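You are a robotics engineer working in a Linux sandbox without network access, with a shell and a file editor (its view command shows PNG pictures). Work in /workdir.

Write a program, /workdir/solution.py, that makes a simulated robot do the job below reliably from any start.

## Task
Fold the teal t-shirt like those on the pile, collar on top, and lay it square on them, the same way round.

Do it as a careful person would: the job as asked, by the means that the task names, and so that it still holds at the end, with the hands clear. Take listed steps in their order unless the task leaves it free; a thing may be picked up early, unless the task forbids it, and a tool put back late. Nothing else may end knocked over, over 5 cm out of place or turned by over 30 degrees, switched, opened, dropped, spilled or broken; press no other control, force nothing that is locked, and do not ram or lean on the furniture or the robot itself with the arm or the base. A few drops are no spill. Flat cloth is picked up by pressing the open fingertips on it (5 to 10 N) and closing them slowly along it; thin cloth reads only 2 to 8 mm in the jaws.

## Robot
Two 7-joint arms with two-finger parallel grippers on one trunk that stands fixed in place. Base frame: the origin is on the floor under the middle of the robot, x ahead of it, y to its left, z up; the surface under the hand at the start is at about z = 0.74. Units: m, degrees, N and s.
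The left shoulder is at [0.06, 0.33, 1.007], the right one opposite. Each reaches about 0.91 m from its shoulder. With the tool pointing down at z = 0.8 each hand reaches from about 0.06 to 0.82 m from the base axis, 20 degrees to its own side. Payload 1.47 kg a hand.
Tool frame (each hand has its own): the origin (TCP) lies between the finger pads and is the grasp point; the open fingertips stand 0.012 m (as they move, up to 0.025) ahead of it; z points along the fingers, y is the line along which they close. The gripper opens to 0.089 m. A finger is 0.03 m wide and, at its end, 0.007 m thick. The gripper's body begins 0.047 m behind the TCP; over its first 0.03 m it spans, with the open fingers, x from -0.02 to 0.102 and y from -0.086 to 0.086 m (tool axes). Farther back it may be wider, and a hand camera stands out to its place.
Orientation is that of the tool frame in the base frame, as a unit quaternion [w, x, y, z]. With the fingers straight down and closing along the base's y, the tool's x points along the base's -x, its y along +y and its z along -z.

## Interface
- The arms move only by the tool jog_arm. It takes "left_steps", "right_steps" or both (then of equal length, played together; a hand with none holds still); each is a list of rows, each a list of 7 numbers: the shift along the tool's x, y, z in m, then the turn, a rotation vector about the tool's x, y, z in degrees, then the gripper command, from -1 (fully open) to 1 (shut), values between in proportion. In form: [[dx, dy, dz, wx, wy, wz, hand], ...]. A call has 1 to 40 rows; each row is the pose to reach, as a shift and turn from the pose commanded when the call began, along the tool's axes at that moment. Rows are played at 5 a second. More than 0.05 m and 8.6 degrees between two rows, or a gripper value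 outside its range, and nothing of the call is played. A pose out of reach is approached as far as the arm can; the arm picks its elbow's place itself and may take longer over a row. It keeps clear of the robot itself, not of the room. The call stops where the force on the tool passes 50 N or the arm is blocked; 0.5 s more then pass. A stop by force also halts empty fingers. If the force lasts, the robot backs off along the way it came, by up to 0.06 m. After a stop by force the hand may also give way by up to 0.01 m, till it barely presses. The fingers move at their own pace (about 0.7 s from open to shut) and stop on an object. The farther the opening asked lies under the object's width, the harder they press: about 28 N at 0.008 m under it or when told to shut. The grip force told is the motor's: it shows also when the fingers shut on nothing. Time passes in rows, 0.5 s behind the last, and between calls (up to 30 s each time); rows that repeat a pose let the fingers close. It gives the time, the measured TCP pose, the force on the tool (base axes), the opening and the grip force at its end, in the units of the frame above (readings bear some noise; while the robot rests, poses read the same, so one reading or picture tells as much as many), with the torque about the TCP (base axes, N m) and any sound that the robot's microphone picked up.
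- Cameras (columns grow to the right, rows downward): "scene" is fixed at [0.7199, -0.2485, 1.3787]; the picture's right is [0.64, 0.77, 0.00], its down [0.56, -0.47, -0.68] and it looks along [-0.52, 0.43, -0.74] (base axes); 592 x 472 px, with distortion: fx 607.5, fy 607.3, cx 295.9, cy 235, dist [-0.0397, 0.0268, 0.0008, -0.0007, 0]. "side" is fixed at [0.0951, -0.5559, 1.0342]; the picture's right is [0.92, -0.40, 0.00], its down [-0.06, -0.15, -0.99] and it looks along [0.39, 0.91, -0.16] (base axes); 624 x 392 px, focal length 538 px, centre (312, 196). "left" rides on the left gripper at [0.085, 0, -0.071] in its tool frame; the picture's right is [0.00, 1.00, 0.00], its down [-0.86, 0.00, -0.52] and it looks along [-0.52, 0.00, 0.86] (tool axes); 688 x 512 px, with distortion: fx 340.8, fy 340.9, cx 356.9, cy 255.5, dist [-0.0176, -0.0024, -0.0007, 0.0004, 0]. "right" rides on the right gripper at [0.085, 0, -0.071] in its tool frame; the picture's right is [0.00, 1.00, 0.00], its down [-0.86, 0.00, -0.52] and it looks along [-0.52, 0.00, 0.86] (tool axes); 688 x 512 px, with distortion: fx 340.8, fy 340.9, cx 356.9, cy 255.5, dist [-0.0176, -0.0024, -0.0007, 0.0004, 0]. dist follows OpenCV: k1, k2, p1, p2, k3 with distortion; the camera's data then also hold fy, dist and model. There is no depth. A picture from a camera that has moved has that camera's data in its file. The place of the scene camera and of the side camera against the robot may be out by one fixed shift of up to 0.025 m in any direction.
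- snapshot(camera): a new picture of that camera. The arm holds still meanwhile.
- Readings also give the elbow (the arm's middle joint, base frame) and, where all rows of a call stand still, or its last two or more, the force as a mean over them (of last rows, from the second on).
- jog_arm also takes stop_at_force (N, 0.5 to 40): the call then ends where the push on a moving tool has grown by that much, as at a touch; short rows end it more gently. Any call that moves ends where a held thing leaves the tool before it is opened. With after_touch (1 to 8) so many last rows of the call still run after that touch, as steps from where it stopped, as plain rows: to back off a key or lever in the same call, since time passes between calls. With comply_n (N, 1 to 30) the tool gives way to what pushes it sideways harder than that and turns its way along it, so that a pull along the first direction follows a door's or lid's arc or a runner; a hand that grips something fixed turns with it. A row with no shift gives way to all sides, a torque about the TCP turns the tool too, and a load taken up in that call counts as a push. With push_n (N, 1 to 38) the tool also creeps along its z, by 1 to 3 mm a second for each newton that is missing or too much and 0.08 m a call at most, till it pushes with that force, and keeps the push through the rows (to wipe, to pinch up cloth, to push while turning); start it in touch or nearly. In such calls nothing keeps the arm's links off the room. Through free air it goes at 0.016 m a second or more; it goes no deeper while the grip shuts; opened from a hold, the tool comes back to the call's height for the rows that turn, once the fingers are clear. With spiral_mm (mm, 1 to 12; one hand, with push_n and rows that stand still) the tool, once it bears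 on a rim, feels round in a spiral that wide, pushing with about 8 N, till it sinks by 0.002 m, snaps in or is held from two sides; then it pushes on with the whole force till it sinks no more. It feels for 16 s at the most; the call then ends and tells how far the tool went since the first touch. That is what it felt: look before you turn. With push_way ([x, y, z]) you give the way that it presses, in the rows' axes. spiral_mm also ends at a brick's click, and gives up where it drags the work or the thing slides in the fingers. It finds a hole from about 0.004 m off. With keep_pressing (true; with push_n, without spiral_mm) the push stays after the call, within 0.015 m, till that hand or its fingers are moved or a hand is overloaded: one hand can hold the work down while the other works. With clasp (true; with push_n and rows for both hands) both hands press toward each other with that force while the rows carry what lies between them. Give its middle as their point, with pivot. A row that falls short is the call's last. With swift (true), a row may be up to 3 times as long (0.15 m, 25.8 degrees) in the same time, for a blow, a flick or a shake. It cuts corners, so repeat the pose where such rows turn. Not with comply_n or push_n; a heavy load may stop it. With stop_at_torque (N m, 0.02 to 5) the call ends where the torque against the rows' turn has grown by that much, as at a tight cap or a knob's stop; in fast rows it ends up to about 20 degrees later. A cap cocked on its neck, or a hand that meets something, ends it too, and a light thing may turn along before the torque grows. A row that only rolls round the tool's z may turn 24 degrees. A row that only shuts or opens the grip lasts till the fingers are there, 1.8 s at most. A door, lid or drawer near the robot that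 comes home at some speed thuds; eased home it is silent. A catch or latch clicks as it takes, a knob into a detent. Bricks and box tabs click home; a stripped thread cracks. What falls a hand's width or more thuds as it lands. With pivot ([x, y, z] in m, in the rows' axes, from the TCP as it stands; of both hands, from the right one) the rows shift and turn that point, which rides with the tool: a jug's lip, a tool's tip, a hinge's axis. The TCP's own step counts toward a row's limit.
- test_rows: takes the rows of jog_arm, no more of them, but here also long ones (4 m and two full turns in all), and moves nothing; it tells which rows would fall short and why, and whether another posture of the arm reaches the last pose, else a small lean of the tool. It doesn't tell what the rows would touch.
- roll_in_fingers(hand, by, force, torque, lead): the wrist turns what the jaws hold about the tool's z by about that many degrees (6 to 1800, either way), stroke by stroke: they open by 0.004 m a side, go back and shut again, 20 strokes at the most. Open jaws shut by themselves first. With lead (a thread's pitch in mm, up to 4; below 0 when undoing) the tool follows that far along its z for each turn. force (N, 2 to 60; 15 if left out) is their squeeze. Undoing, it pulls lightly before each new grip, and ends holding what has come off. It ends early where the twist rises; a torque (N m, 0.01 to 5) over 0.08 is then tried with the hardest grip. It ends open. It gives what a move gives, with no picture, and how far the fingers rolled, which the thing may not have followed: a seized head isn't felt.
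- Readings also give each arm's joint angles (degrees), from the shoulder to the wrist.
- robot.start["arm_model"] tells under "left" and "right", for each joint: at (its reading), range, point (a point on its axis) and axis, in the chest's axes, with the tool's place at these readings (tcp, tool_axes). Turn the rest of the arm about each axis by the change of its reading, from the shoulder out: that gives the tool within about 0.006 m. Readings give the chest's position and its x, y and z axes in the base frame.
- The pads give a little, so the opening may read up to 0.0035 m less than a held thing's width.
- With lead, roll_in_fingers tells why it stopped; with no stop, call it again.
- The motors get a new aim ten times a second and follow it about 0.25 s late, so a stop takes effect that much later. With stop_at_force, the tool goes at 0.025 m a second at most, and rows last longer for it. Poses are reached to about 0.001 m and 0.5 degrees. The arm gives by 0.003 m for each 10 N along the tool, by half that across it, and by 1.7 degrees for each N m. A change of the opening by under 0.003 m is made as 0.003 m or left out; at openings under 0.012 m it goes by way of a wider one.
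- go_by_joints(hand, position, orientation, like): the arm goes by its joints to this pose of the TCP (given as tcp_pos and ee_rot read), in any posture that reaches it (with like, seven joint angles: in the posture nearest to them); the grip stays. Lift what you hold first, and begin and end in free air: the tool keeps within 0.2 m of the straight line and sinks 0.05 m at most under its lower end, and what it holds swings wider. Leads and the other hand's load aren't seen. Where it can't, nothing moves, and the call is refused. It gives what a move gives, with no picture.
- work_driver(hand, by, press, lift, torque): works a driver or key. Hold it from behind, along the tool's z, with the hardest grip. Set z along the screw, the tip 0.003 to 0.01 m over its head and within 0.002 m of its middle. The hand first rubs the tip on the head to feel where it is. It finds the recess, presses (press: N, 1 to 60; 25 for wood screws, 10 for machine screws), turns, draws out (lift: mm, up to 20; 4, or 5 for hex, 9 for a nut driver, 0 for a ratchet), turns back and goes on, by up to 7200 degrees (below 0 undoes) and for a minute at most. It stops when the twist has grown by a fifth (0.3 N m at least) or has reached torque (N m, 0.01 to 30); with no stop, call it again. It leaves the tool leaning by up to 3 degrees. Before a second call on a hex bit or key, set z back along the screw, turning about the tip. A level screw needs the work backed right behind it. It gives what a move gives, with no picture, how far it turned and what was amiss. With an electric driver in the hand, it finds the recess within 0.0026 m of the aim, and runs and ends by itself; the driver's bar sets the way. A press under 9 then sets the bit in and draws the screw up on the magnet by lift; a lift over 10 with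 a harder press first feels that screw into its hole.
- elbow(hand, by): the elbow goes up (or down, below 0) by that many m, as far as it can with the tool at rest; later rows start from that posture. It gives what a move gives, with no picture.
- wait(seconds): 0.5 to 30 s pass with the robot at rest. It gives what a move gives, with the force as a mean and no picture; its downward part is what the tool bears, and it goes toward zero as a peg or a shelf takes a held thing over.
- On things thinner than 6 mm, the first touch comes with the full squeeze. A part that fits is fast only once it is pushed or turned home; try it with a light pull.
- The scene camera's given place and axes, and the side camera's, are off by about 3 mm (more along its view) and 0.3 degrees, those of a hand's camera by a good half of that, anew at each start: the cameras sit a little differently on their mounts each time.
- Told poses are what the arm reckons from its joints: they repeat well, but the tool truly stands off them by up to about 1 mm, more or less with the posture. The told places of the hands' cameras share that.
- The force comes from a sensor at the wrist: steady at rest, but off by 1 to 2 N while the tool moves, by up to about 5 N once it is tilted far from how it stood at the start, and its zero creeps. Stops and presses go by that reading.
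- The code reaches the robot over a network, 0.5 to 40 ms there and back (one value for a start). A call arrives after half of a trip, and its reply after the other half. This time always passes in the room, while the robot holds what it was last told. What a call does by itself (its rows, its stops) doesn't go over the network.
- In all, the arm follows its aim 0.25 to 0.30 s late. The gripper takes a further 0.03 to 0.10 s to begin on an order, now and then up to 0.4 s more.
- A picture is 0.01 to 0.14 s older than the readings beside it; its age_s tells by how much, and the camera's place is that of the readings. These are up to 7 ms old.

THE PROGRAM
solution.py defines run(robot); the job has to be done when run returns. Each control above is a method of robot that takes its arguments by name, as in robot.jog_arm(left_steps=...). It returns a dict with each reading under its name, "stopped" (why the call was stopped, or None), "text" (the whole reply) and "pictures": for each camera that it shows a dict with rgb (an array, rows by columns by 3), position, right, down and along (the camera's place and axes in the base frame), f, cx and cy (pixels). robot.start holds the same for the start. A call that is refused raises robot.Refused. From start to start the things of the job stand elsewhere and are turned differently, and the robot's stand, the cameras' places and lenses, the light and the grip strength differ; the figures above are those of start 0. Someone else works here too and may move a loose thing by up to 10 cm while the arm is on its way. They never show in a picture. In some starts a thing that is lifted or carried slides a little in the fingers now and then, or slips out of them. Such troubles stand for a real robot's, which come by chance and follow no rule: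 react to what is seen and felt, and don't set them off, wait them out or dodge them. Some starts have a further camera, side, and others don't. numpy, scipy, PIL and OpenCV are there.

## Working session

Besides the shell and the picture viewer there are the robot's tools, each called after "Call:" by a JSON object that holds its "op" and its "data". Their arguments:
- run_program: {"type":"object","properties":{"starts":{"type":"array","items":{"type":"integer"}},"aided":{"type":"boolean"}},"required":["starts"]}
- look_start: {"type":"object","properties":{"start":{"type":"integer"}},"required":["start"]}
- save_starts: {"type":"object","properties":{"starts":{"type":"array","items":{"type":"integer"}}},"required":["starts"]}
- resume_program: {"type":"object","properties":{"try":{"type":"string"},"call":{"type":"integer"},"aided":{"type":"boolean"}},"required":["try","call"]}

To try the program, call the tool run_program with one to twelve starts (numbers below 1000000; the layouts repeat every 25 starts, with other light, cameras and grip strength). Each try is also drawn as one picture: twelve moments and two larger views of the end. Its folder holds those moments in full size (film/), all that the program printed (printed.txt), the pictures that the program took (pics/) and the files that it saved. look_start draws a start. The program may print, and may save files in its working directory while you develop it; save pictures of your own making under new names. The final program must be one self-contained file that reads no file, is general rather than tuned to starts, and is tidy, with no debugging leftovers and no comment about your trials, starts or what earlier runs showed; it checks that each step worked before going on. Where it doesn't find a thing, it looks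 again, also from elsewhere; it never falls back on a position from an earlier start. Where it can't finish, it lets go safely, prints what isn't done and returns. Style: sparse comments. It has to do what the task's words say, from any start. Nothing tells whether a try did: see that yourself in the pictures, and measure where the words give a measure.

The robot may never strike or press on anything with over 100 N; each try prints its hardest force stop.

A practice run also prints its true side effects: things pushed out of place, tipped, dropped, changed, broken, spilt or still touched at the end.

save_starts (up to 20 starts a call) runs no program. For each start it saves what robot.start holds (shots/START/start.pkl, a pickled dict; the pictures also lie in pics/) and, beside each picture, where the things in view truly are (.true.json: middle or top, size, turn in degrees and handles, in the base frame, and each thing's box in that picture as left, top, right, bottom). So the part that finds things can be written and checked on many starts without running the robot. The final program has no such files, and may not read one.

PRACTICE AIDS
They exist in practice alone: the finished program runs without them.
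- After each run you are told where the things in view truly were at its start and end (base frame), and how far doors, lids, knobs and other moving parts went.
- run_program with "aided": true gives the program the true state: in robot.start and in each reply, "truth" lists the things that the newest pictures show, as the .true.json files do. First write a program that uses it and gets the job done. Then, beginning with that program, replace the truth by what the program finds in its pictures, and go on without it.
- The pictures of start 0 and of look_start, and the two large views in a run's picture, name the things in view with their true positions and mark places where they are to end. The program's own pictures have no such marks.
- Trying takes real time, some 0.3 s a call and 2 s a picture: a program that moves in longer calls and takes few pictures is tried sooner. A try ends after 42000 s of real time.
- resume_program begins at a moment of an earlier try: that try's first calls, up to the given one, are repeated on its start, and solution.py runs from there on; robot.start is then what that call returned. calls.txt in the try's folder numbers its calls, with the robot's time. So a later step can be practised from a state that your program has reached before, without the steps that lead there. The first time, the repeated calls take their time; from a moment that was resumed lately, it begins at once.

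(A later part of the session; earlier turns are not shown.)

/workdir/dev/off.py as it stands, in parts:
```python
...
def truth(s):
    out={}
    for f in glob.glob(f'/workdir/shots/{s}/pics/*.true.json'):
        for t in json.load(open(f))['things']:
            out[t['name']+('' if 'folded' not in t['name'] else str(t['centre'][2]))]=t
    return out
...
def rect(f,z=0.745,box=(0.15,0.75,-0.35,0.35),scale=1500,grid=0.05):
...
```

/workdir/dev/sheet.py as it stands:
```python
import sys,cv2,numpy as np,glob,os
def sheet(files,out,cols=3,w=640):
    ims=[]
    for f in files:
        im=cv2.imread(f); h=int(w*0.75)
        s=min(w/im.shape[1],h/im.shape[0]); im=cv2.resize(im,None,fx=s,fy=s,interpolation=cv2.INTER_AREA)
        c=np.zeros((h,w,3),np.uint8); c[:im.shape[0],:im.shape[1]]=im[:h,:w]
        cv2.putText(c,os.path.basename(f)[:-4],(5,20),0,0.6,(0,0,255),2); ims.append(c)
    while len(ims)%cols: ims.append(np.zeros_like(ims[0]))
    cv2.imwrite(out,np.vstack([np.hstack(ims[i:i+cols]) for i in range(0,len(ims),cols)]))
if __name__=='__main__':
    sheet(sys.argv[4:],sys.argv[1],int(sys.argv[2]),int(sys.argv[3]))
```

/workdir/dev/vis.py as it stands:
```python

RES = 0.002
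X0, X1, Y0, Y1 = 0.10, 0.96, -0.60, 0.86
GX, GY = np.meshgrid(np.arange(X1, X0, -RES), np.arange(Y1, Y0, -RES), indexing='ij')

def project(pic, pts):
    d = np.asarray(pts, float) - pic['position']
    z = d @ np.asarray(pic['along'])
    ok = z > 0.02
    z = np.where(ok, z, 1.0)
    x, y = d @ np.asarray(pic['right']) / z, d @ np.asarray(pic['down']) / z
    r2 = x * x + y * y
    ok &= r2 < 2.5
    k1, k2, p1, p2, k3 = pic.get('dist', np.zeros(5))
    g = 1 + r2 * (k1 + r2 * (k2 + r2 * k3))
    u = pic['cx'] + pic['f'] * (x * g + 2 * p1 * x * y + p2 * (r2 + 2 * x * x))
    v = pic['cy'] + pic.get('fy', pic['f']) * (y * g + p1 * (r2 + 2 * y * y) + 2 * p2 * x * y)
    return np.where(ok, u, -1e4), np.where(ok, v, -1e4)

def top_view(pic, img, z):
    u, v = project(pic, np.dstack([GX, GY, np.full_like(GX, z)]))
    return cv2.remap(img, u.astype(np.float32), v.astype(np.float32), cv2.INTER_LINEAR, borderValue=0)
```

Call:
{"op": "run_program", "data": {"starts": [0,1,2,3,4,7,8,10,15,16,17,20], "aided": true}}

```text
start 0: the program ran to its end; ended at 81 s after 33 calls; force stops 0; side effects: none; picture: runs/006_start0/film.png
truly, at the start (base frame, m): teal t-shirt middle [0.502, 0.006, 0.742], its own corners (two of the hem, then the upper outer ends) [[0.274, 0.177, 0.742], [0.267, -0.156, 0.742], [0.611, -0.249, 0.743], [0.622, 0.255, 0.743]], the middle of its top edge [0.705, 0.001, 0.742], 100% lying open; folded teal t-shirt middle [0.401, 0.39, 0.771], turned -115.0 degrees; folded teal t-shirt middle [0.4, 0.399, 0.75], turned -117.0 degrees; steriliser tin middle [0.413, -0.405, 0.765], turned -90.0 degrees
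truly, at the end (base frame, m): teal t-shirt middle [0.421, 0.384, 0.798], its own corners (two of the hem, then the upper outer ends) [[0.528, 0.406, 0.783], [0.447, 0.316, 0.789], [0.483, 0.284, 0.755], [0.54, 0.399, 0.784]], the middle of its top edge [0.477, 0.301, 0.788], 26% lying open; folded teal t-shirt middle [0.401, 0.39, 0.771], turned -115.0 degrees; folded teal t-shirt middle [0.4, 0.399, 0.75], turned -117.0 degrees; steriliser tin middle [0.413, -0.405, 0.765], turned -90.0 degrees

start 1: the program ran to its end; ended at 75 s after 33 calls; force stops 0; side effects: none; picture: runs/006_start1/film.png
truly, at the start (base frame, m): teal t-shirt middle [0.495, -0.017, 0.742], its own corners (two of the hem, then the upper outer ends) [[0.257, 0.141, 0.742], [0.27, -0.192, 0.742], [0.619, -0.265, 0.742], [0.599, 0.239, 0.743]], the middle of its top edge [0.698, -0.009, 0.742], 100% lying open; steriliser tin middle [0.413, -0.405, 0.765], turned -90.0 degrees; folded teal t-shirt middle [0.483, 0.467, 0.771], turned -79.0 degrees; folded teal t-shirt middle [0.482, 0.477, 0.75], turned -81.0 degrees
truly, at the end (base frame, m): teal t-shirt middle [0.498, 0.468, 0.799], its own corners (two of the hem, then the upper outer ends) [[0.573, 0.465, 0.783], [0.564, 0.426, 0.783], [0.598, 0.461, 0.782], [0.581, 0.493, 0.787]], the middle of its top edge [0.585, 0.48, 0.797], 27% lying open; folded teal t-shirt middle [0.483, 0.467, 0.771], turned -79.0 degrees; folded teal t-shirt middle [0.482, 0.477, 0.75], turned -81.0 degrees; steriliser tin middle [0.413, -0.405, 0.765], turned -90.0 degrees

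start 2: the program ran to its end; ended at 75 s after 33 calls; force stops 0; side effects: none; picture: runs/006_start2/film.png
truly, at the start (base frame, m): teal t-shirt middle [0.443, 0.012, 0.742], its own corners (two of the hem, then the upper outer ends) [[0.207, 0.171, 0.742], [0.217, -0.162, 0.742], [0.565, -0.237, 0.743], [0.55, 0.268, 0.743]], the middle of its top edge [0.646, 0.018, 0.742], 100% lying open; steriliser tin middle [0.413, -0.405, 0.765], turned -90.0 degrees; folded teal t-shirt middle [0.475, 0.408, 0.771], turned -73.0 degrees; folded teal t-shirt middle [0.473, 0.415, 0.75], turned -75.0 degrees
truly, at the end (base frame, m): teal t-shirt middle [0.492, 0.408, 0.801], its own corners (two of the hem, then the upper outer ends) [[0.557, 0.459, 0.783], [0.534, 0.435, 0.783], [0.612, 0.361, 0.746], [0.567, 0.423, 0.805]], the middle of its top edge [0.572, 0.417, 0.806], 23% lying open; folded teal t-shirt middle [0.475, 0.408, 0.771], turned -73.0 degrees; folded teal t-shirt middle [0.473, 0.415, 0.75], turned -75.0 degrees; steriliser tin middle [0.413, -0.405, 0.765], turned -90.0 degrees

start 3: the program ran to its end; ended at 87 s after 33 calls; force stops 0; side effects: none; picture: runs/006_start3/film.png
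truly, at the start (base frame, m): teal t-shirt middle [0.462, -0.003, 0.742], its own corners (two of the hem, then the upper outer ends) [[0.225, 0.155, 0.742], [0.237, -0.178, 0.742], [0.586, -0.251, 0.743], [0.565, 0.252, 0.743]], the middle of its top edge [0.665, 0.005, 0.742], 100% lying open; steriliser tin middle [0.413, -0.405, 0.765], turned -90.0 degrees; folded teal t-shirt middle [0.417, 0.463, 0.771], turned -108.0 degrees; folded teal t-shirt middle [0.415, 0.468, 0.75], turned -111.0 degrees
truly, at the end (base frame, m): teal t-shirt middle [0.428, 0.465, 0.799], its own corners (two of the hem, then the upper outer ends) [[0.523, 0.476, 0.79], [0.49, 0.367, 0.783], [0.545, 0.439, 0.756], [0.458, 0.435, 0.802]], the middle of its top edge [0.514, 0.431, 0.793], 26% lying open; folded teal t-shirt middle [0.417, 0.463, 0.771], turned -108.0 degrees; folded teal t-shirt middle [0.415, 0.468, 0.75], turned -111.0 degrees; steriliser tin middle [0.413, -0.405, 0.765], turned -90.0 degrees

start 4: the program ran to its end; ended at 74 s after 33 calls; force stops 0; side effects: none; picture: runs/006_start4/film.png
truly, at the start (base frame, m): teal t-shirt middle [0.431, 0.027, 0.742], its own corners (two of the hem, then the upper outer ends) [[0.199, 0.193, 0.742], [0.2, -0.14, 0.742], [0.547, -0.225, 0.743], [0.545, 0.279, 0.743]], the middle of its top edge [0.634, 0.027, 0.742], 100% lying open; steriliser tin middle [0.413, -0.405, 0.765], turned -90.0 degrees; folded teal t-shirt middle [0.538, 0.421, 0.771], turned -85.0 degrees; folded teal t-shirt middle [0.539, 0.427, 0.75], turned -88.0 degrees
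truly, at the end (base frame, m): teal t-shirt middle [0.544, 0.421, 0.799], its own corners (two of the hem, then the upper outer ends) [[0.625, 0.459, 0.794], [0.651, 0.428, 0.786], [0.646, 0.373, 0.783], [0.571, 0.378, 0.819]], the middle of its top edge [0.639, 0.436, 0.802], 25% lying open; folded teal t-shirt middle [0.538, 0.421, 0.771], turned -85.0 degrees; folded teal t-shirt middle [0.539, 0.427, 0.75], turned -88.0 degrees; steriliser tin middle [0.413, -0.405, 0.765], turned -90.0 degrees

start 7: the program ran to its end; ended at 87 s after 33 calls; force stops 0; side effects: none; picture: runs/006_start7/film.png
truly, at the start (base frame, m): teal t-shirt middle [0.498, 0.025, 0.742], its own corners (two of the hem, then the upper outer ends) [[0.28, 0.209, 0.742], [0.254, -0.123, 0.742], [0.593, -0.235, 0.743], [0.632, 0.268, 0.743]], the middle of its top edge [0.7, 0.01, 0.742], 100% lying open; steriliser tin middle [0.413, -0.405, 0.765], turned -90.0 degrees; folded teal t-shirt middle [0.53, 0.422, 0.771], turned -104.0 degrees; folded teal t-shirt middle [0.528, 0.424, 0.75], turned -106.0 degrees
truly, at the end (base frame, m): teal t-shirt middle [0.525, 0.417, 0.797], its own corners (two of the hem, then the upper outer ends) [[0.637, 0.439, 0.788], [0.623, 0.342, 0.79], [0.566, 0.404, 0.786], [0.529, 0.359, 0.795]], the middle of its top edge [0.627, 0.392, 0.783], 25% lying open; folded teal t-shirt middle [0.53, 0.422, 0.771], turned -104.0 degrees; folded teal t-shirt middle [0.528, 0.424, 0.75], turned -106.0 degrees; steriliser tin middle [0.413, -0.405, 0.765], turned -90.0 degrees

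start 8: the program ran to its end; ended at 70 s after 33 calls; force stops 0; side effects: none; picture: runs/006_start8/film.png
truly, at the start (base frame, m): teal t-shirt middle [0.49, 0.007, 0.742], its own corners (two of the hem, then the upper outer ends) [[0.29, 0.21, 0.742], [0.234, -0.119, 0.742], [0.56, -0.261, 0.743], [0.645, 0.236, 0.743]], the middle of its top edge [0.69, -0.027, 0.742], 100% lying open; folded teal t-shirt middle [0.449, 0.454, 0.771], turned -86.0 degrees; steriliser tin middle [0.413, -0.405, 0.765], turned -90.0 degrees; folded teal t-shirt middle [0.449, 0.46, 0.75], turned -88.0 degrees
truly, at the end (base frame, m): teal t-shirt middle [0.457, 0.454, 0.797], its own corners (two of the hem, then the upper outer ends) [[0.54, 0.503, 0.791], [0.53, 0.413, 0.783], [0.586, 0.402, 0.774], [0.486, 0.418, 0.799]], the middle of its top edge [0.548, 0.464, 0.786], 28% lying open; folded teal t-shirt middle [0.449, 0.454, 0.771], turned -86.0 degrees; folded teal t-shirt middle [0.449, 0.46, 0.75], turned -88.0 degrees; steriliser tin middle [0.413, -0.405, 0.765], turned -90.0 degrees

start 10: the program ran to its end; ended at 70 s after 34 calls; force stops 0; side effects: none; picture: runs/006_start10/film.png
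truly, at the start (base frame, m): teal t-shirt middle [0.486, 0.007, 0.742], its own corners (two of the hem, then the upper outer ends) [[0.231, 0.135, 0.742], [0.284, -0.194, 0.742], [0.639, -0.224, 0.743], [0.559, 0.274, 0.743]], the middle of its top edge [0.686, 0.039, 0.742], 100% lying open; steriliser tin middle [0.413, -0.405, 0.765], turned -90.0 degrees; folded teal t-shirt middle [0.492, 0.434, 0.771], turned -113.0 degrees; folded teal t-shirt middle [0.491, 0.443, 0.75], turned -116.0 degrees
truly, at the end (base frame, m): teal t-shirt middle [0.501, 0.426, 0.797], its own corners (two of the hem, then the upper outer ends) [[0.607, 0.424, 0.802], [0.542, 0.381, 0.783], [0.595, 0.348, 0.757], [0.519, 0.394, 0.809]], the middle of its top edge [0.587, 0.404, 0.794], 28% lying open; folded teal t-shirt middle [0.492, 0.434, 0.771], turned -113.0 degrees; folded teal t-shirt middle [0.491, 0.443, 0.75], turned -116.0 degrees; steriliser tin middle [0.413, -0.405, 0.765], turned -90.0 degrees
12.1 left hand out of reach, approached as far as the arm can: row 3 (row 3: the arm would meet the other arm; short by 0.005 m and 0.0 degrees)

start 15: the program ran to its end; ended at 85 s after 43 calls; force stops 0; side effects: none; picture: runs/006_start15/film.png
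truly, at the start (base frame, m): teal t-shirt middle [0.491, -0.002, 0.742], its own corners (two of the hem, then the upper outer ends) [[0.247, 0.145, 0.742], [0.274, -0.186, 0.742], [0.626, -0.244, 0.742], [0.585, 0.259, 0.743]], the middle of its top edge [0.693, 0.015, 0.742], 100% lying open; folded teal t-shirt middle [0.511, 0.43, 0.771], turned -87.0 degrees; folded teal t-shirt middle [0.51, 0.434, 0.75], turned -89.0 degrees; steriliser tin middle [0.413, -0.405, 0.765], turned -90.0 degrees
truly, at the end (base frame, m): teal t-shirt middle [0.433, -0.05, 0.769], its own corners (two of the hem, then the upper outer ends) [[0.463, -0.014, 0.742], [0.429, -0.079, 0.744], [0.443, -0.043, 0.757], [0.446, -0.068, 0.741]], the middle of its top edge [0.475, -0.137, 0.742], 23% lying open; folded teal t-shirt middle [0.511, 0.43, 0.771], turned -87.0 degrees; folded teal t-shirt middle [0.51, 0.434, 0.75], turned -89.0 degrees; steriliser tin middle [0.413, -0.405, 0.765], turned -90.0 degrees
18.3 left hand out of reach, approached as far as the arm can: row 5 (row 5: the arm would meet the other arm; short by 0.023 m and 0.0 degrees)
57.7 left hand out of reach, approached as far as the arm can: row 9 (row 9: the arm is stretched; short by 0.021 m and 0.0 degrees)
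58.5 left hand out of reach, approached as far as the arm can: row 1 (row 1: the arm is stretched; short by 0.017 m and 0.0 degrees)

start 16: the program ran to its end; ended at 87 s after 42 calls; force stops 0; side effects: none; picture: runs/006_start16/film.png
truly, at the start (base frame, m): teal t-shirt middle [0.494, 0.012, 0.742], its own corners (two of the hem, then the upper outer ends) [[0.292, 0.213, 0.742], [0.239, -0.115, 0.742], [0.567, -0.256, 0.743], [0.648, 0.242, 0.743]], the middle of its top edge [0.694, -0.021, 0.742], 100% lying open; folded teal t-shirt middle [0.508, 0.411, 0.771], turned -98.0 degrees; folded teal t-shirt middle [0.506, 0.409, 0.75], turned -101.0 degrees; steriliser tin middle [0.413, -0.405, 0.765], turned -90.0 degrees
truly, at the end (base frame, m): teal t-shirt middle [0.435, -0.033, 0.762], its own corners (two of the hem, then the upper outer ends) [[0.538, -0.016, 0.744], [0.433, -0.07, 0.741], [0.452, -0.071, 0.755], [0.477, -0.07, 0.741]], the middle of its top edge [0.459, -0.13, 0.742], 26% lying open; folded teal t-shirt middle [0.508, 0.411, 0.771], turned -98.0 degrees; folded teal t-shirt middle [0.506, 0.409, 0.75], turned -101.0 degrees; steriliser tin middle [0.413, -0.405, 0.765], turned -90.0 degrees
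60.3 left hand out of reach, approached as far as the arm can: row 9 (row 9: the arm is stretched; short by 0.003 m and 0.0 degrees)
61.2 left hand out of reach, approached as far as the arm can: row 1 (row 1: the arm is stretched; short by 0.015 m and 0.0 degrees)

start 17: the program ran to its end; ended at 86 s after 43 calls; force stops 0; side effects: none; picture: runs/006_start17/film.png
truly, at the start (base frame, m): teal t-shirt middle [0.501, -0.014, 0.742], its own corners (two of the hem, then the upper outer ends) [[0.261, 0.14, 0.742], [0.279, -0.192, 0.742], [0.629, -0.26, 0.743], [0.602, 0.244, 0.743]], the middle of its top edge [0.704, -0.003, 0.742], 100% lying open; steriliser tin middle [0.413, -0.405, 0.765], turned -90.0 degrees; folded teal t-shirt middle [0.472, 0.483, 0.771], turned -99.0 degrees; folded teal t-shirt middle [0.47, 0.482, 0.75], turned -102.0 degrees
truly, at the end (base frame, m): teal t-shirt middle [0.469, -0.029, 0.763], its own corners (two of the hem, then the upper outer ends) [[0.51, 0.031, 0.741], [0.426, 0.011, 0.742], [0.488, -0.039, 0.741], [0.524, -0.025, 0.741]], the middle of its top edge [0.498, -0.124, 0.742], 26% lying open; folded teal t-shirt middle [0.472, 0.483, 0.771], turned -99.0 degrees; folded teal t-shirt middle [0.47, 0.482, 0.75], turned -102.0 degrees; steriliser tin middle [0.413, -0.405, 0.765], turned -90.0 degrees
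14.2 left hand out of reach, approached as far as the arm can: row 4 (row 4: the arm would meet the other arm; short by 0.011 m and 0.0 degrees)
59.5 left hand out of reach, approached as far as the arm can: row 7 (row 7: the arm is stretched; short by 0.008 m and 0.0 degrees)
60.3 left hand out of reach, approached as far as the arm can: row 1 (row 1: the arm is stretched; short by 0.016 m and 0.0 degrees)
72.8 left hand out of reach, approached as far as the arm can: row 16 (row 16: the arm is stretched; short by 0.019 m and 0.0 degrees)

start 20: the program ran to its end; ended at 85 s after 42 calls; force stops 0; side effects: none; picture: runs/006_start20/film.png
truly, at the start (base frame, m): teal t-shirt middle [0.468, -0.003, 0.742], its own corners (two of the hem, then the upper outer ends) [[0.244, 0.173, 0.742], [0.23, -0.16, 0.742], [0.572, -0.26, 0.743], [0.593, 0.244, 0.743]], the middle of its top edge [0.671, -0.012, 0.742], 100% lying open; folded teal t-shirt middle [0.556, 0.397, 0.771], turned -71.0 degrees; folded teal t-shirt middle [0.554, 0.403, 0.75], turned -73.0 degrees; steriliser tin middle [0.413, -0.405, 0.765], turned -90.0 degrees
truly, at the end (base frame, m): teal t-shirt middle [0.434, -0.035, 0.764], its own corners (two of the hem, then the upper outer ends) [[0.521, -0.028, 0.741], [0.428, -0.082, 0.741], [0.481, -0.072, 0.758], [0.458, -0.085, 0.741]], the middle of its top edge [0.456, -0.127, 0.746], 23% lying open; folded teal t-shirt middle [0.556, 0.397, 0.771], turned -71.0 degrees; folded teal t-shirt middle [0.554, 0.403, 0.75], turned -73.0 degrees; steriliser tin middle [0.413, -0.405, 0.765], turned -90.0 degrees
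58.5 left hand out of reach, approached as far as the arm can: row 9 (row 9: the arm is stretched; short by 0.007 m and 0.0 degrees)
59.5 left hand out of reach, approached as far as the arm can: row 1 (row 1: the arm is stretched; short by 0.012 m and 0.0 degrees)
```

```bash
cd /workdir; for d in runs/006_*; do echo $d; grep -E "pinched3|regrip" $d/log.txt | cut -c1-85; grep -E "truth [ci]" $d/log.txt | cut -c1-70; done
```

```text
runs/006_start0
pinched3 t=64.4 [739] | l [ 0.5002 -0.0045  0.767 ] F[-1.5  0.6  7.8] o0.0087 g4 [  3
   truth c {'centre': [0.492, -0.023, 0.747], 'top_z': 0.761, 'own_cor
   truth i {'centre': [0.421, 0.384, 0.798], 'top_z': 0.829, 'own_corn
runs/006_start1
pinched3 t=58.7 [699] | l [ 0.5004 -0.0049  0.7674] F[ 0.5 -1.8  7.9] o0.0035 g28 [  
   truth c {'centre': [0.496, -0.021, 0.747], 'top_z': 0.762, 'own_cor
   truth i {'centre': [0.498, 0.468, 0.799], 'top_z': 0.83, 'own_corne
runs/006_start10
pinched3 t=53.8 [605] | l [ 0.5169 -0.0054  0.7681] F[ 0.  -1.3  7. ] o0.0046 g24 [  
   truth c {'centre': [0.508, -0.02, 0.747], 'top_z': 0.766, 'own_corn
   truth i {'centre': [0.501, 0.426, 0.797], 'top_z': 0.825, 'own_corn
runs/006_start15
pinched3 t=55.1 [620] | l [ 0.5549 -0.0039  0.7721] F[0.  0.6 7.7] o0.0081 g20 [24 52
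regrip t=65.0 [806] | l [0.5087 0.1077 0.7726] F[-0.2  0.  -0.2] o0.0000 g16 [ 15  35
   truth c {'centre': [0.496, -0.02, 0.746], 'top_z': 0.763, 'own_corn
   truth i {'centre': [0.433, -0.05, 0.769], 'top_z': 0.807, 'own_corn
runs/006_start16
pinched3 t=57.6 [707] | l [ 0.5491 -0.0038  0.7725] F[-0.5  0.4  7.5] o0.0072 g24 [ 5
regrip t=67.1 [864] | l [0.5016 0.1079 0.7719] F[-0.2 -0.1 -0.1] o0.0000 g23 [ 48  38
   truth c {'centre': [0.488, -0.02, 0.748], 'top_z': 0.763, 'own_corn
   truth i {'centre': [0.435, -0.033, 0.762], 'top_z': 0.797, 'own_cor
runs/006_start17
pinched3 t=57.4 [619] | l [ 0.5805 -0.0053  0.7729] F[-0.8 -0.5  7.4] o0.0089 g28 [24
regrip t=66.6 [800] | l [0.5335 0.1069 0.7712] F[-0.1  0.4 -0.5] o0.0000 g21 [14 39 1
   truth c {'centre': [0.517, -0.022, 0.747], 'top_z': 0.764, 'own_cor
   truth i {'centre': [0.469, -0.029, 0.763], 'top_z': 0.806, 'own_cor
runs/006_start2
pinched3 t=58.7 [680] | l [ 0.5263 -0.0056  0.7697] F[ 0.1 -1.4  8.2] o0.0069 g12 [  
   truth c {'centre': [0.511, -0.022, 0.746], 'top_z': 0.76, 'own_corn
   truth i {'centre': [0.492, 0.408, 0.801], 'top_z': 0.838, 'own_corn
runs/006_start20
pinched3 t=55.6 [611] | l [ 0.5471 -0.0032  0.772 ] F[ 0.2 -0.4  7.9] o0.0073 g24 [37
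regrip t=65.3 [800] | l [0.499  0.1072 0.7731] F[0.2 0.  0. ] o0.0000 g20 [ 27  33  -
   truth c {'centre': [0.489, -0.018, 0.747], 'top_z': 0.764, 'own_cor
   truth i {'centre': [0.434, -0.035, 0.764], 'top_z': 0.797, 'own_cor
runs/006_start3
pinched3 t=69.3 [846] | l [ 0.494  -0.0051  0.7673] F[ 0.3 -0.5  7.7] o0.0089 g5 [  3
   truth c {'centre': [0.487, -0.021, 0.747], 'top_z': 0.763, 'own_cor
   truth i {'centre': [0.428, 0.465, 0.799], 'top_z': 0.823, 'own_corn
runs/006_start4
pinched3 t=55.7 [628] | l [ 0.5192 -0.0033  0.7683] F[0.  0.8 8. ] o0.0061 g13 [  39 
   truth c {'centre': [0.512, -0.02, 0.747], 'top_z': 0.762, 'own_corn
   truth i {'centre': [0.544, 0.421, 0.799], 'top_z': 0.831, 'own_corn
runs/006_start7
pinched3 t=70.5 [884] | l [ 0.4944 -0.0056  0.7695] F[ 1.1 -1.6  7.7] o0.0068 g12 [  
   truth c {'centre': [0.489, -0.018, 0.747], 'top_z': 0.762, 'own_cor
   truth i {'centre': [0.525, 0.417, 0.797], 'top_z': 0.824, 'own_corn
runs/006_start8
pinched3 t=53.6 [583] | l [ 0.4926 -0.004   0.7683] F[-0.2  1.   8. ] o0.0048 g22 [  
   truth c {'centre': [0.487, -0.02, 0.747], 'top_z': 0.765, 'own_corn
   truth i {'centre': [0.457, 0.454, 0.797], 'top_z': 0.823, 'own_corn
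```

```bash
cd /workdir; python3 - <<'EOF'
exec(open('/workdir/dev/off.py').read())
ims=[]
for s in (0,1,2,3,4,7,8,10):
    d=f'runs/006_start{s}/'
    T=truth(s); pl=max([t for k,t in T.items() if 'folded' in k],key=lambda t:t['centre'][2])
    cx,cy=pl['centre'][:2]
    a=rect(d+'c_right.png',box=(0.36,0.66,-0.27,0.03),scale=750,grid=0.1)
    b=rect(d+'c_left.png',box=(0.36,0.66,0.0,0.27),scale=750,grid=0.1)
    c=rect(d+'i_left.png',z=0.80,box=(cx-0.16,cx+0.16,cy-0.16,cy+0.16),scale=700,grid=1)
    e=cv2.resize(cv2.imread(d+'g_side.png'),None,fx=0.57,fy=0.57,interpolation=cv2.INTER_AREA)
    row=[cv2.resize(x,(int(x.shape[1]*224/x.shape[0]),224)) for x in (b,a,e,c)]
    r=np.zeros((224,1000,3),np.uint8); h=np.hstack(row)[:,:1000]; r[:,:h.shape[1]]=h
    cv2.putText(r,str(s),(5,50),0,1,(0,255,255),2); ims.append(r)
cv2.imwrite('my/s.png',np.hstack([np.vstack(ims[:4]),np.vstack(ims[4:])]))
EOF
```

```text
(no output)
```

View /workdir/my/s.png

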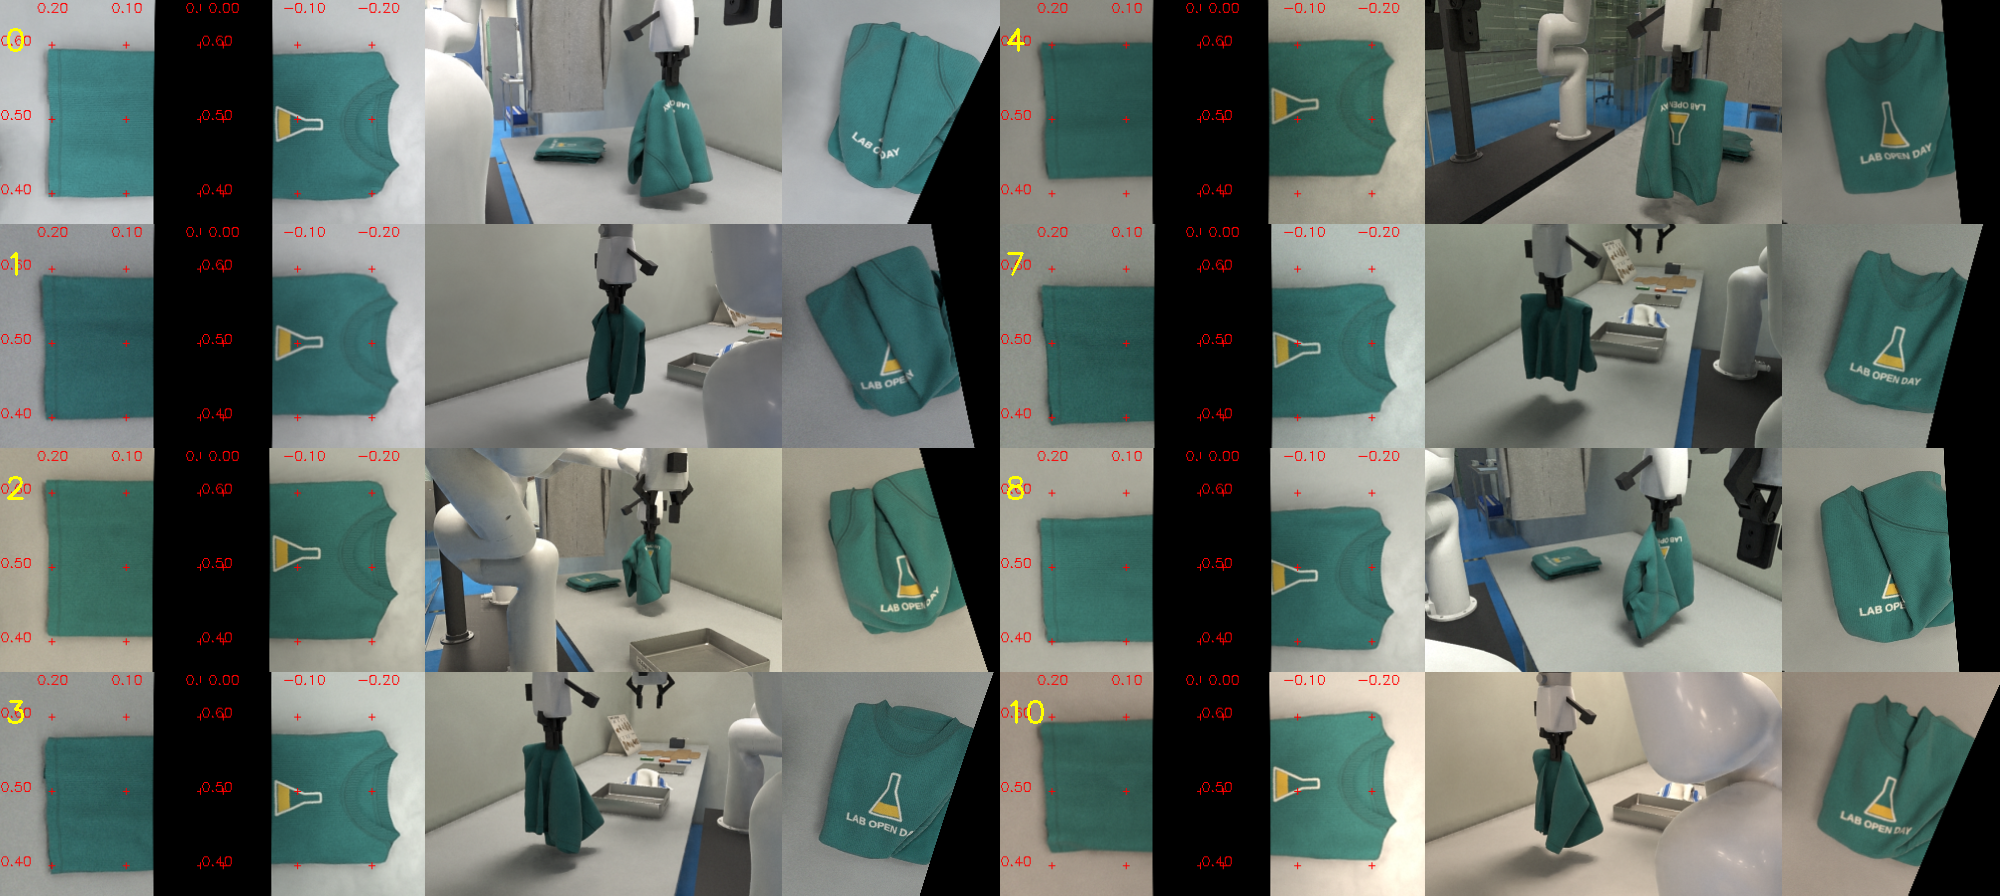

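```bash
cd /workdir/runs; python3 /workdir/dev/sheet.py /workdir/my/s.png 4 450 006_start15/{d_left,e_side,f_side,f_left}.png 006_start16/{d_side,e_side,f_side,f_left}.png 006_start20/{d_side,e_side,f_side,f_left}.png; grep -E "low3|pinched3|down3|regrip" 006_start20/log.txt | cut -c1-220
```

```text
low3 t=51.7 [542] | l [ 0.5482 -0.0023  0.7743] F[0.2 0.2 0.2] o0.0700 g0 [36 51 -9 72 18 76 22] | r [ 0.4318 -0.0037  0.7746] F[-0.1  0.  -0.1] o0.0708 g0 [  94   28  -46  135   18   13 -143]
pinched3 t=55.6 [611] | l [ 0.5471 -0.0032  0.772 ] F[ 0.2 -0.4  7.9] o0.0073 g24 [37 51 -9 73 17 74 22] | r [ 0.4351 -0.0027  0.7722] F[ 0.7 -1.2  7.7] o0.0073 g18 [  93   28  -45  135   18   12 -143]
down3 t=59.5 [701] | l [ 0.5498 -0.0508  0.9521] F[-0.4 -0.1 -0.3] o0.0073 g24 [ 34  62  -4  22  15 112  35] | r [ 0.4298 -0.0662  0.9585] F[ 0.5  0.3 -0.3] o0.0067 g17 [ 162   22 -124  137    9   40 -148]
regrip t=65.3 [800] | l [0.499  0.1072 0.7731] F[0.2 0.  0. ] o0.0000 g20 [ 27  33  -4 104  12  62  17] | r [ 0.4298 -0.066   0.9585] F[-0.2 -0.2 -0.6] o0.0067 g16 [ 162   22 -124  137    9   40 -148]
```

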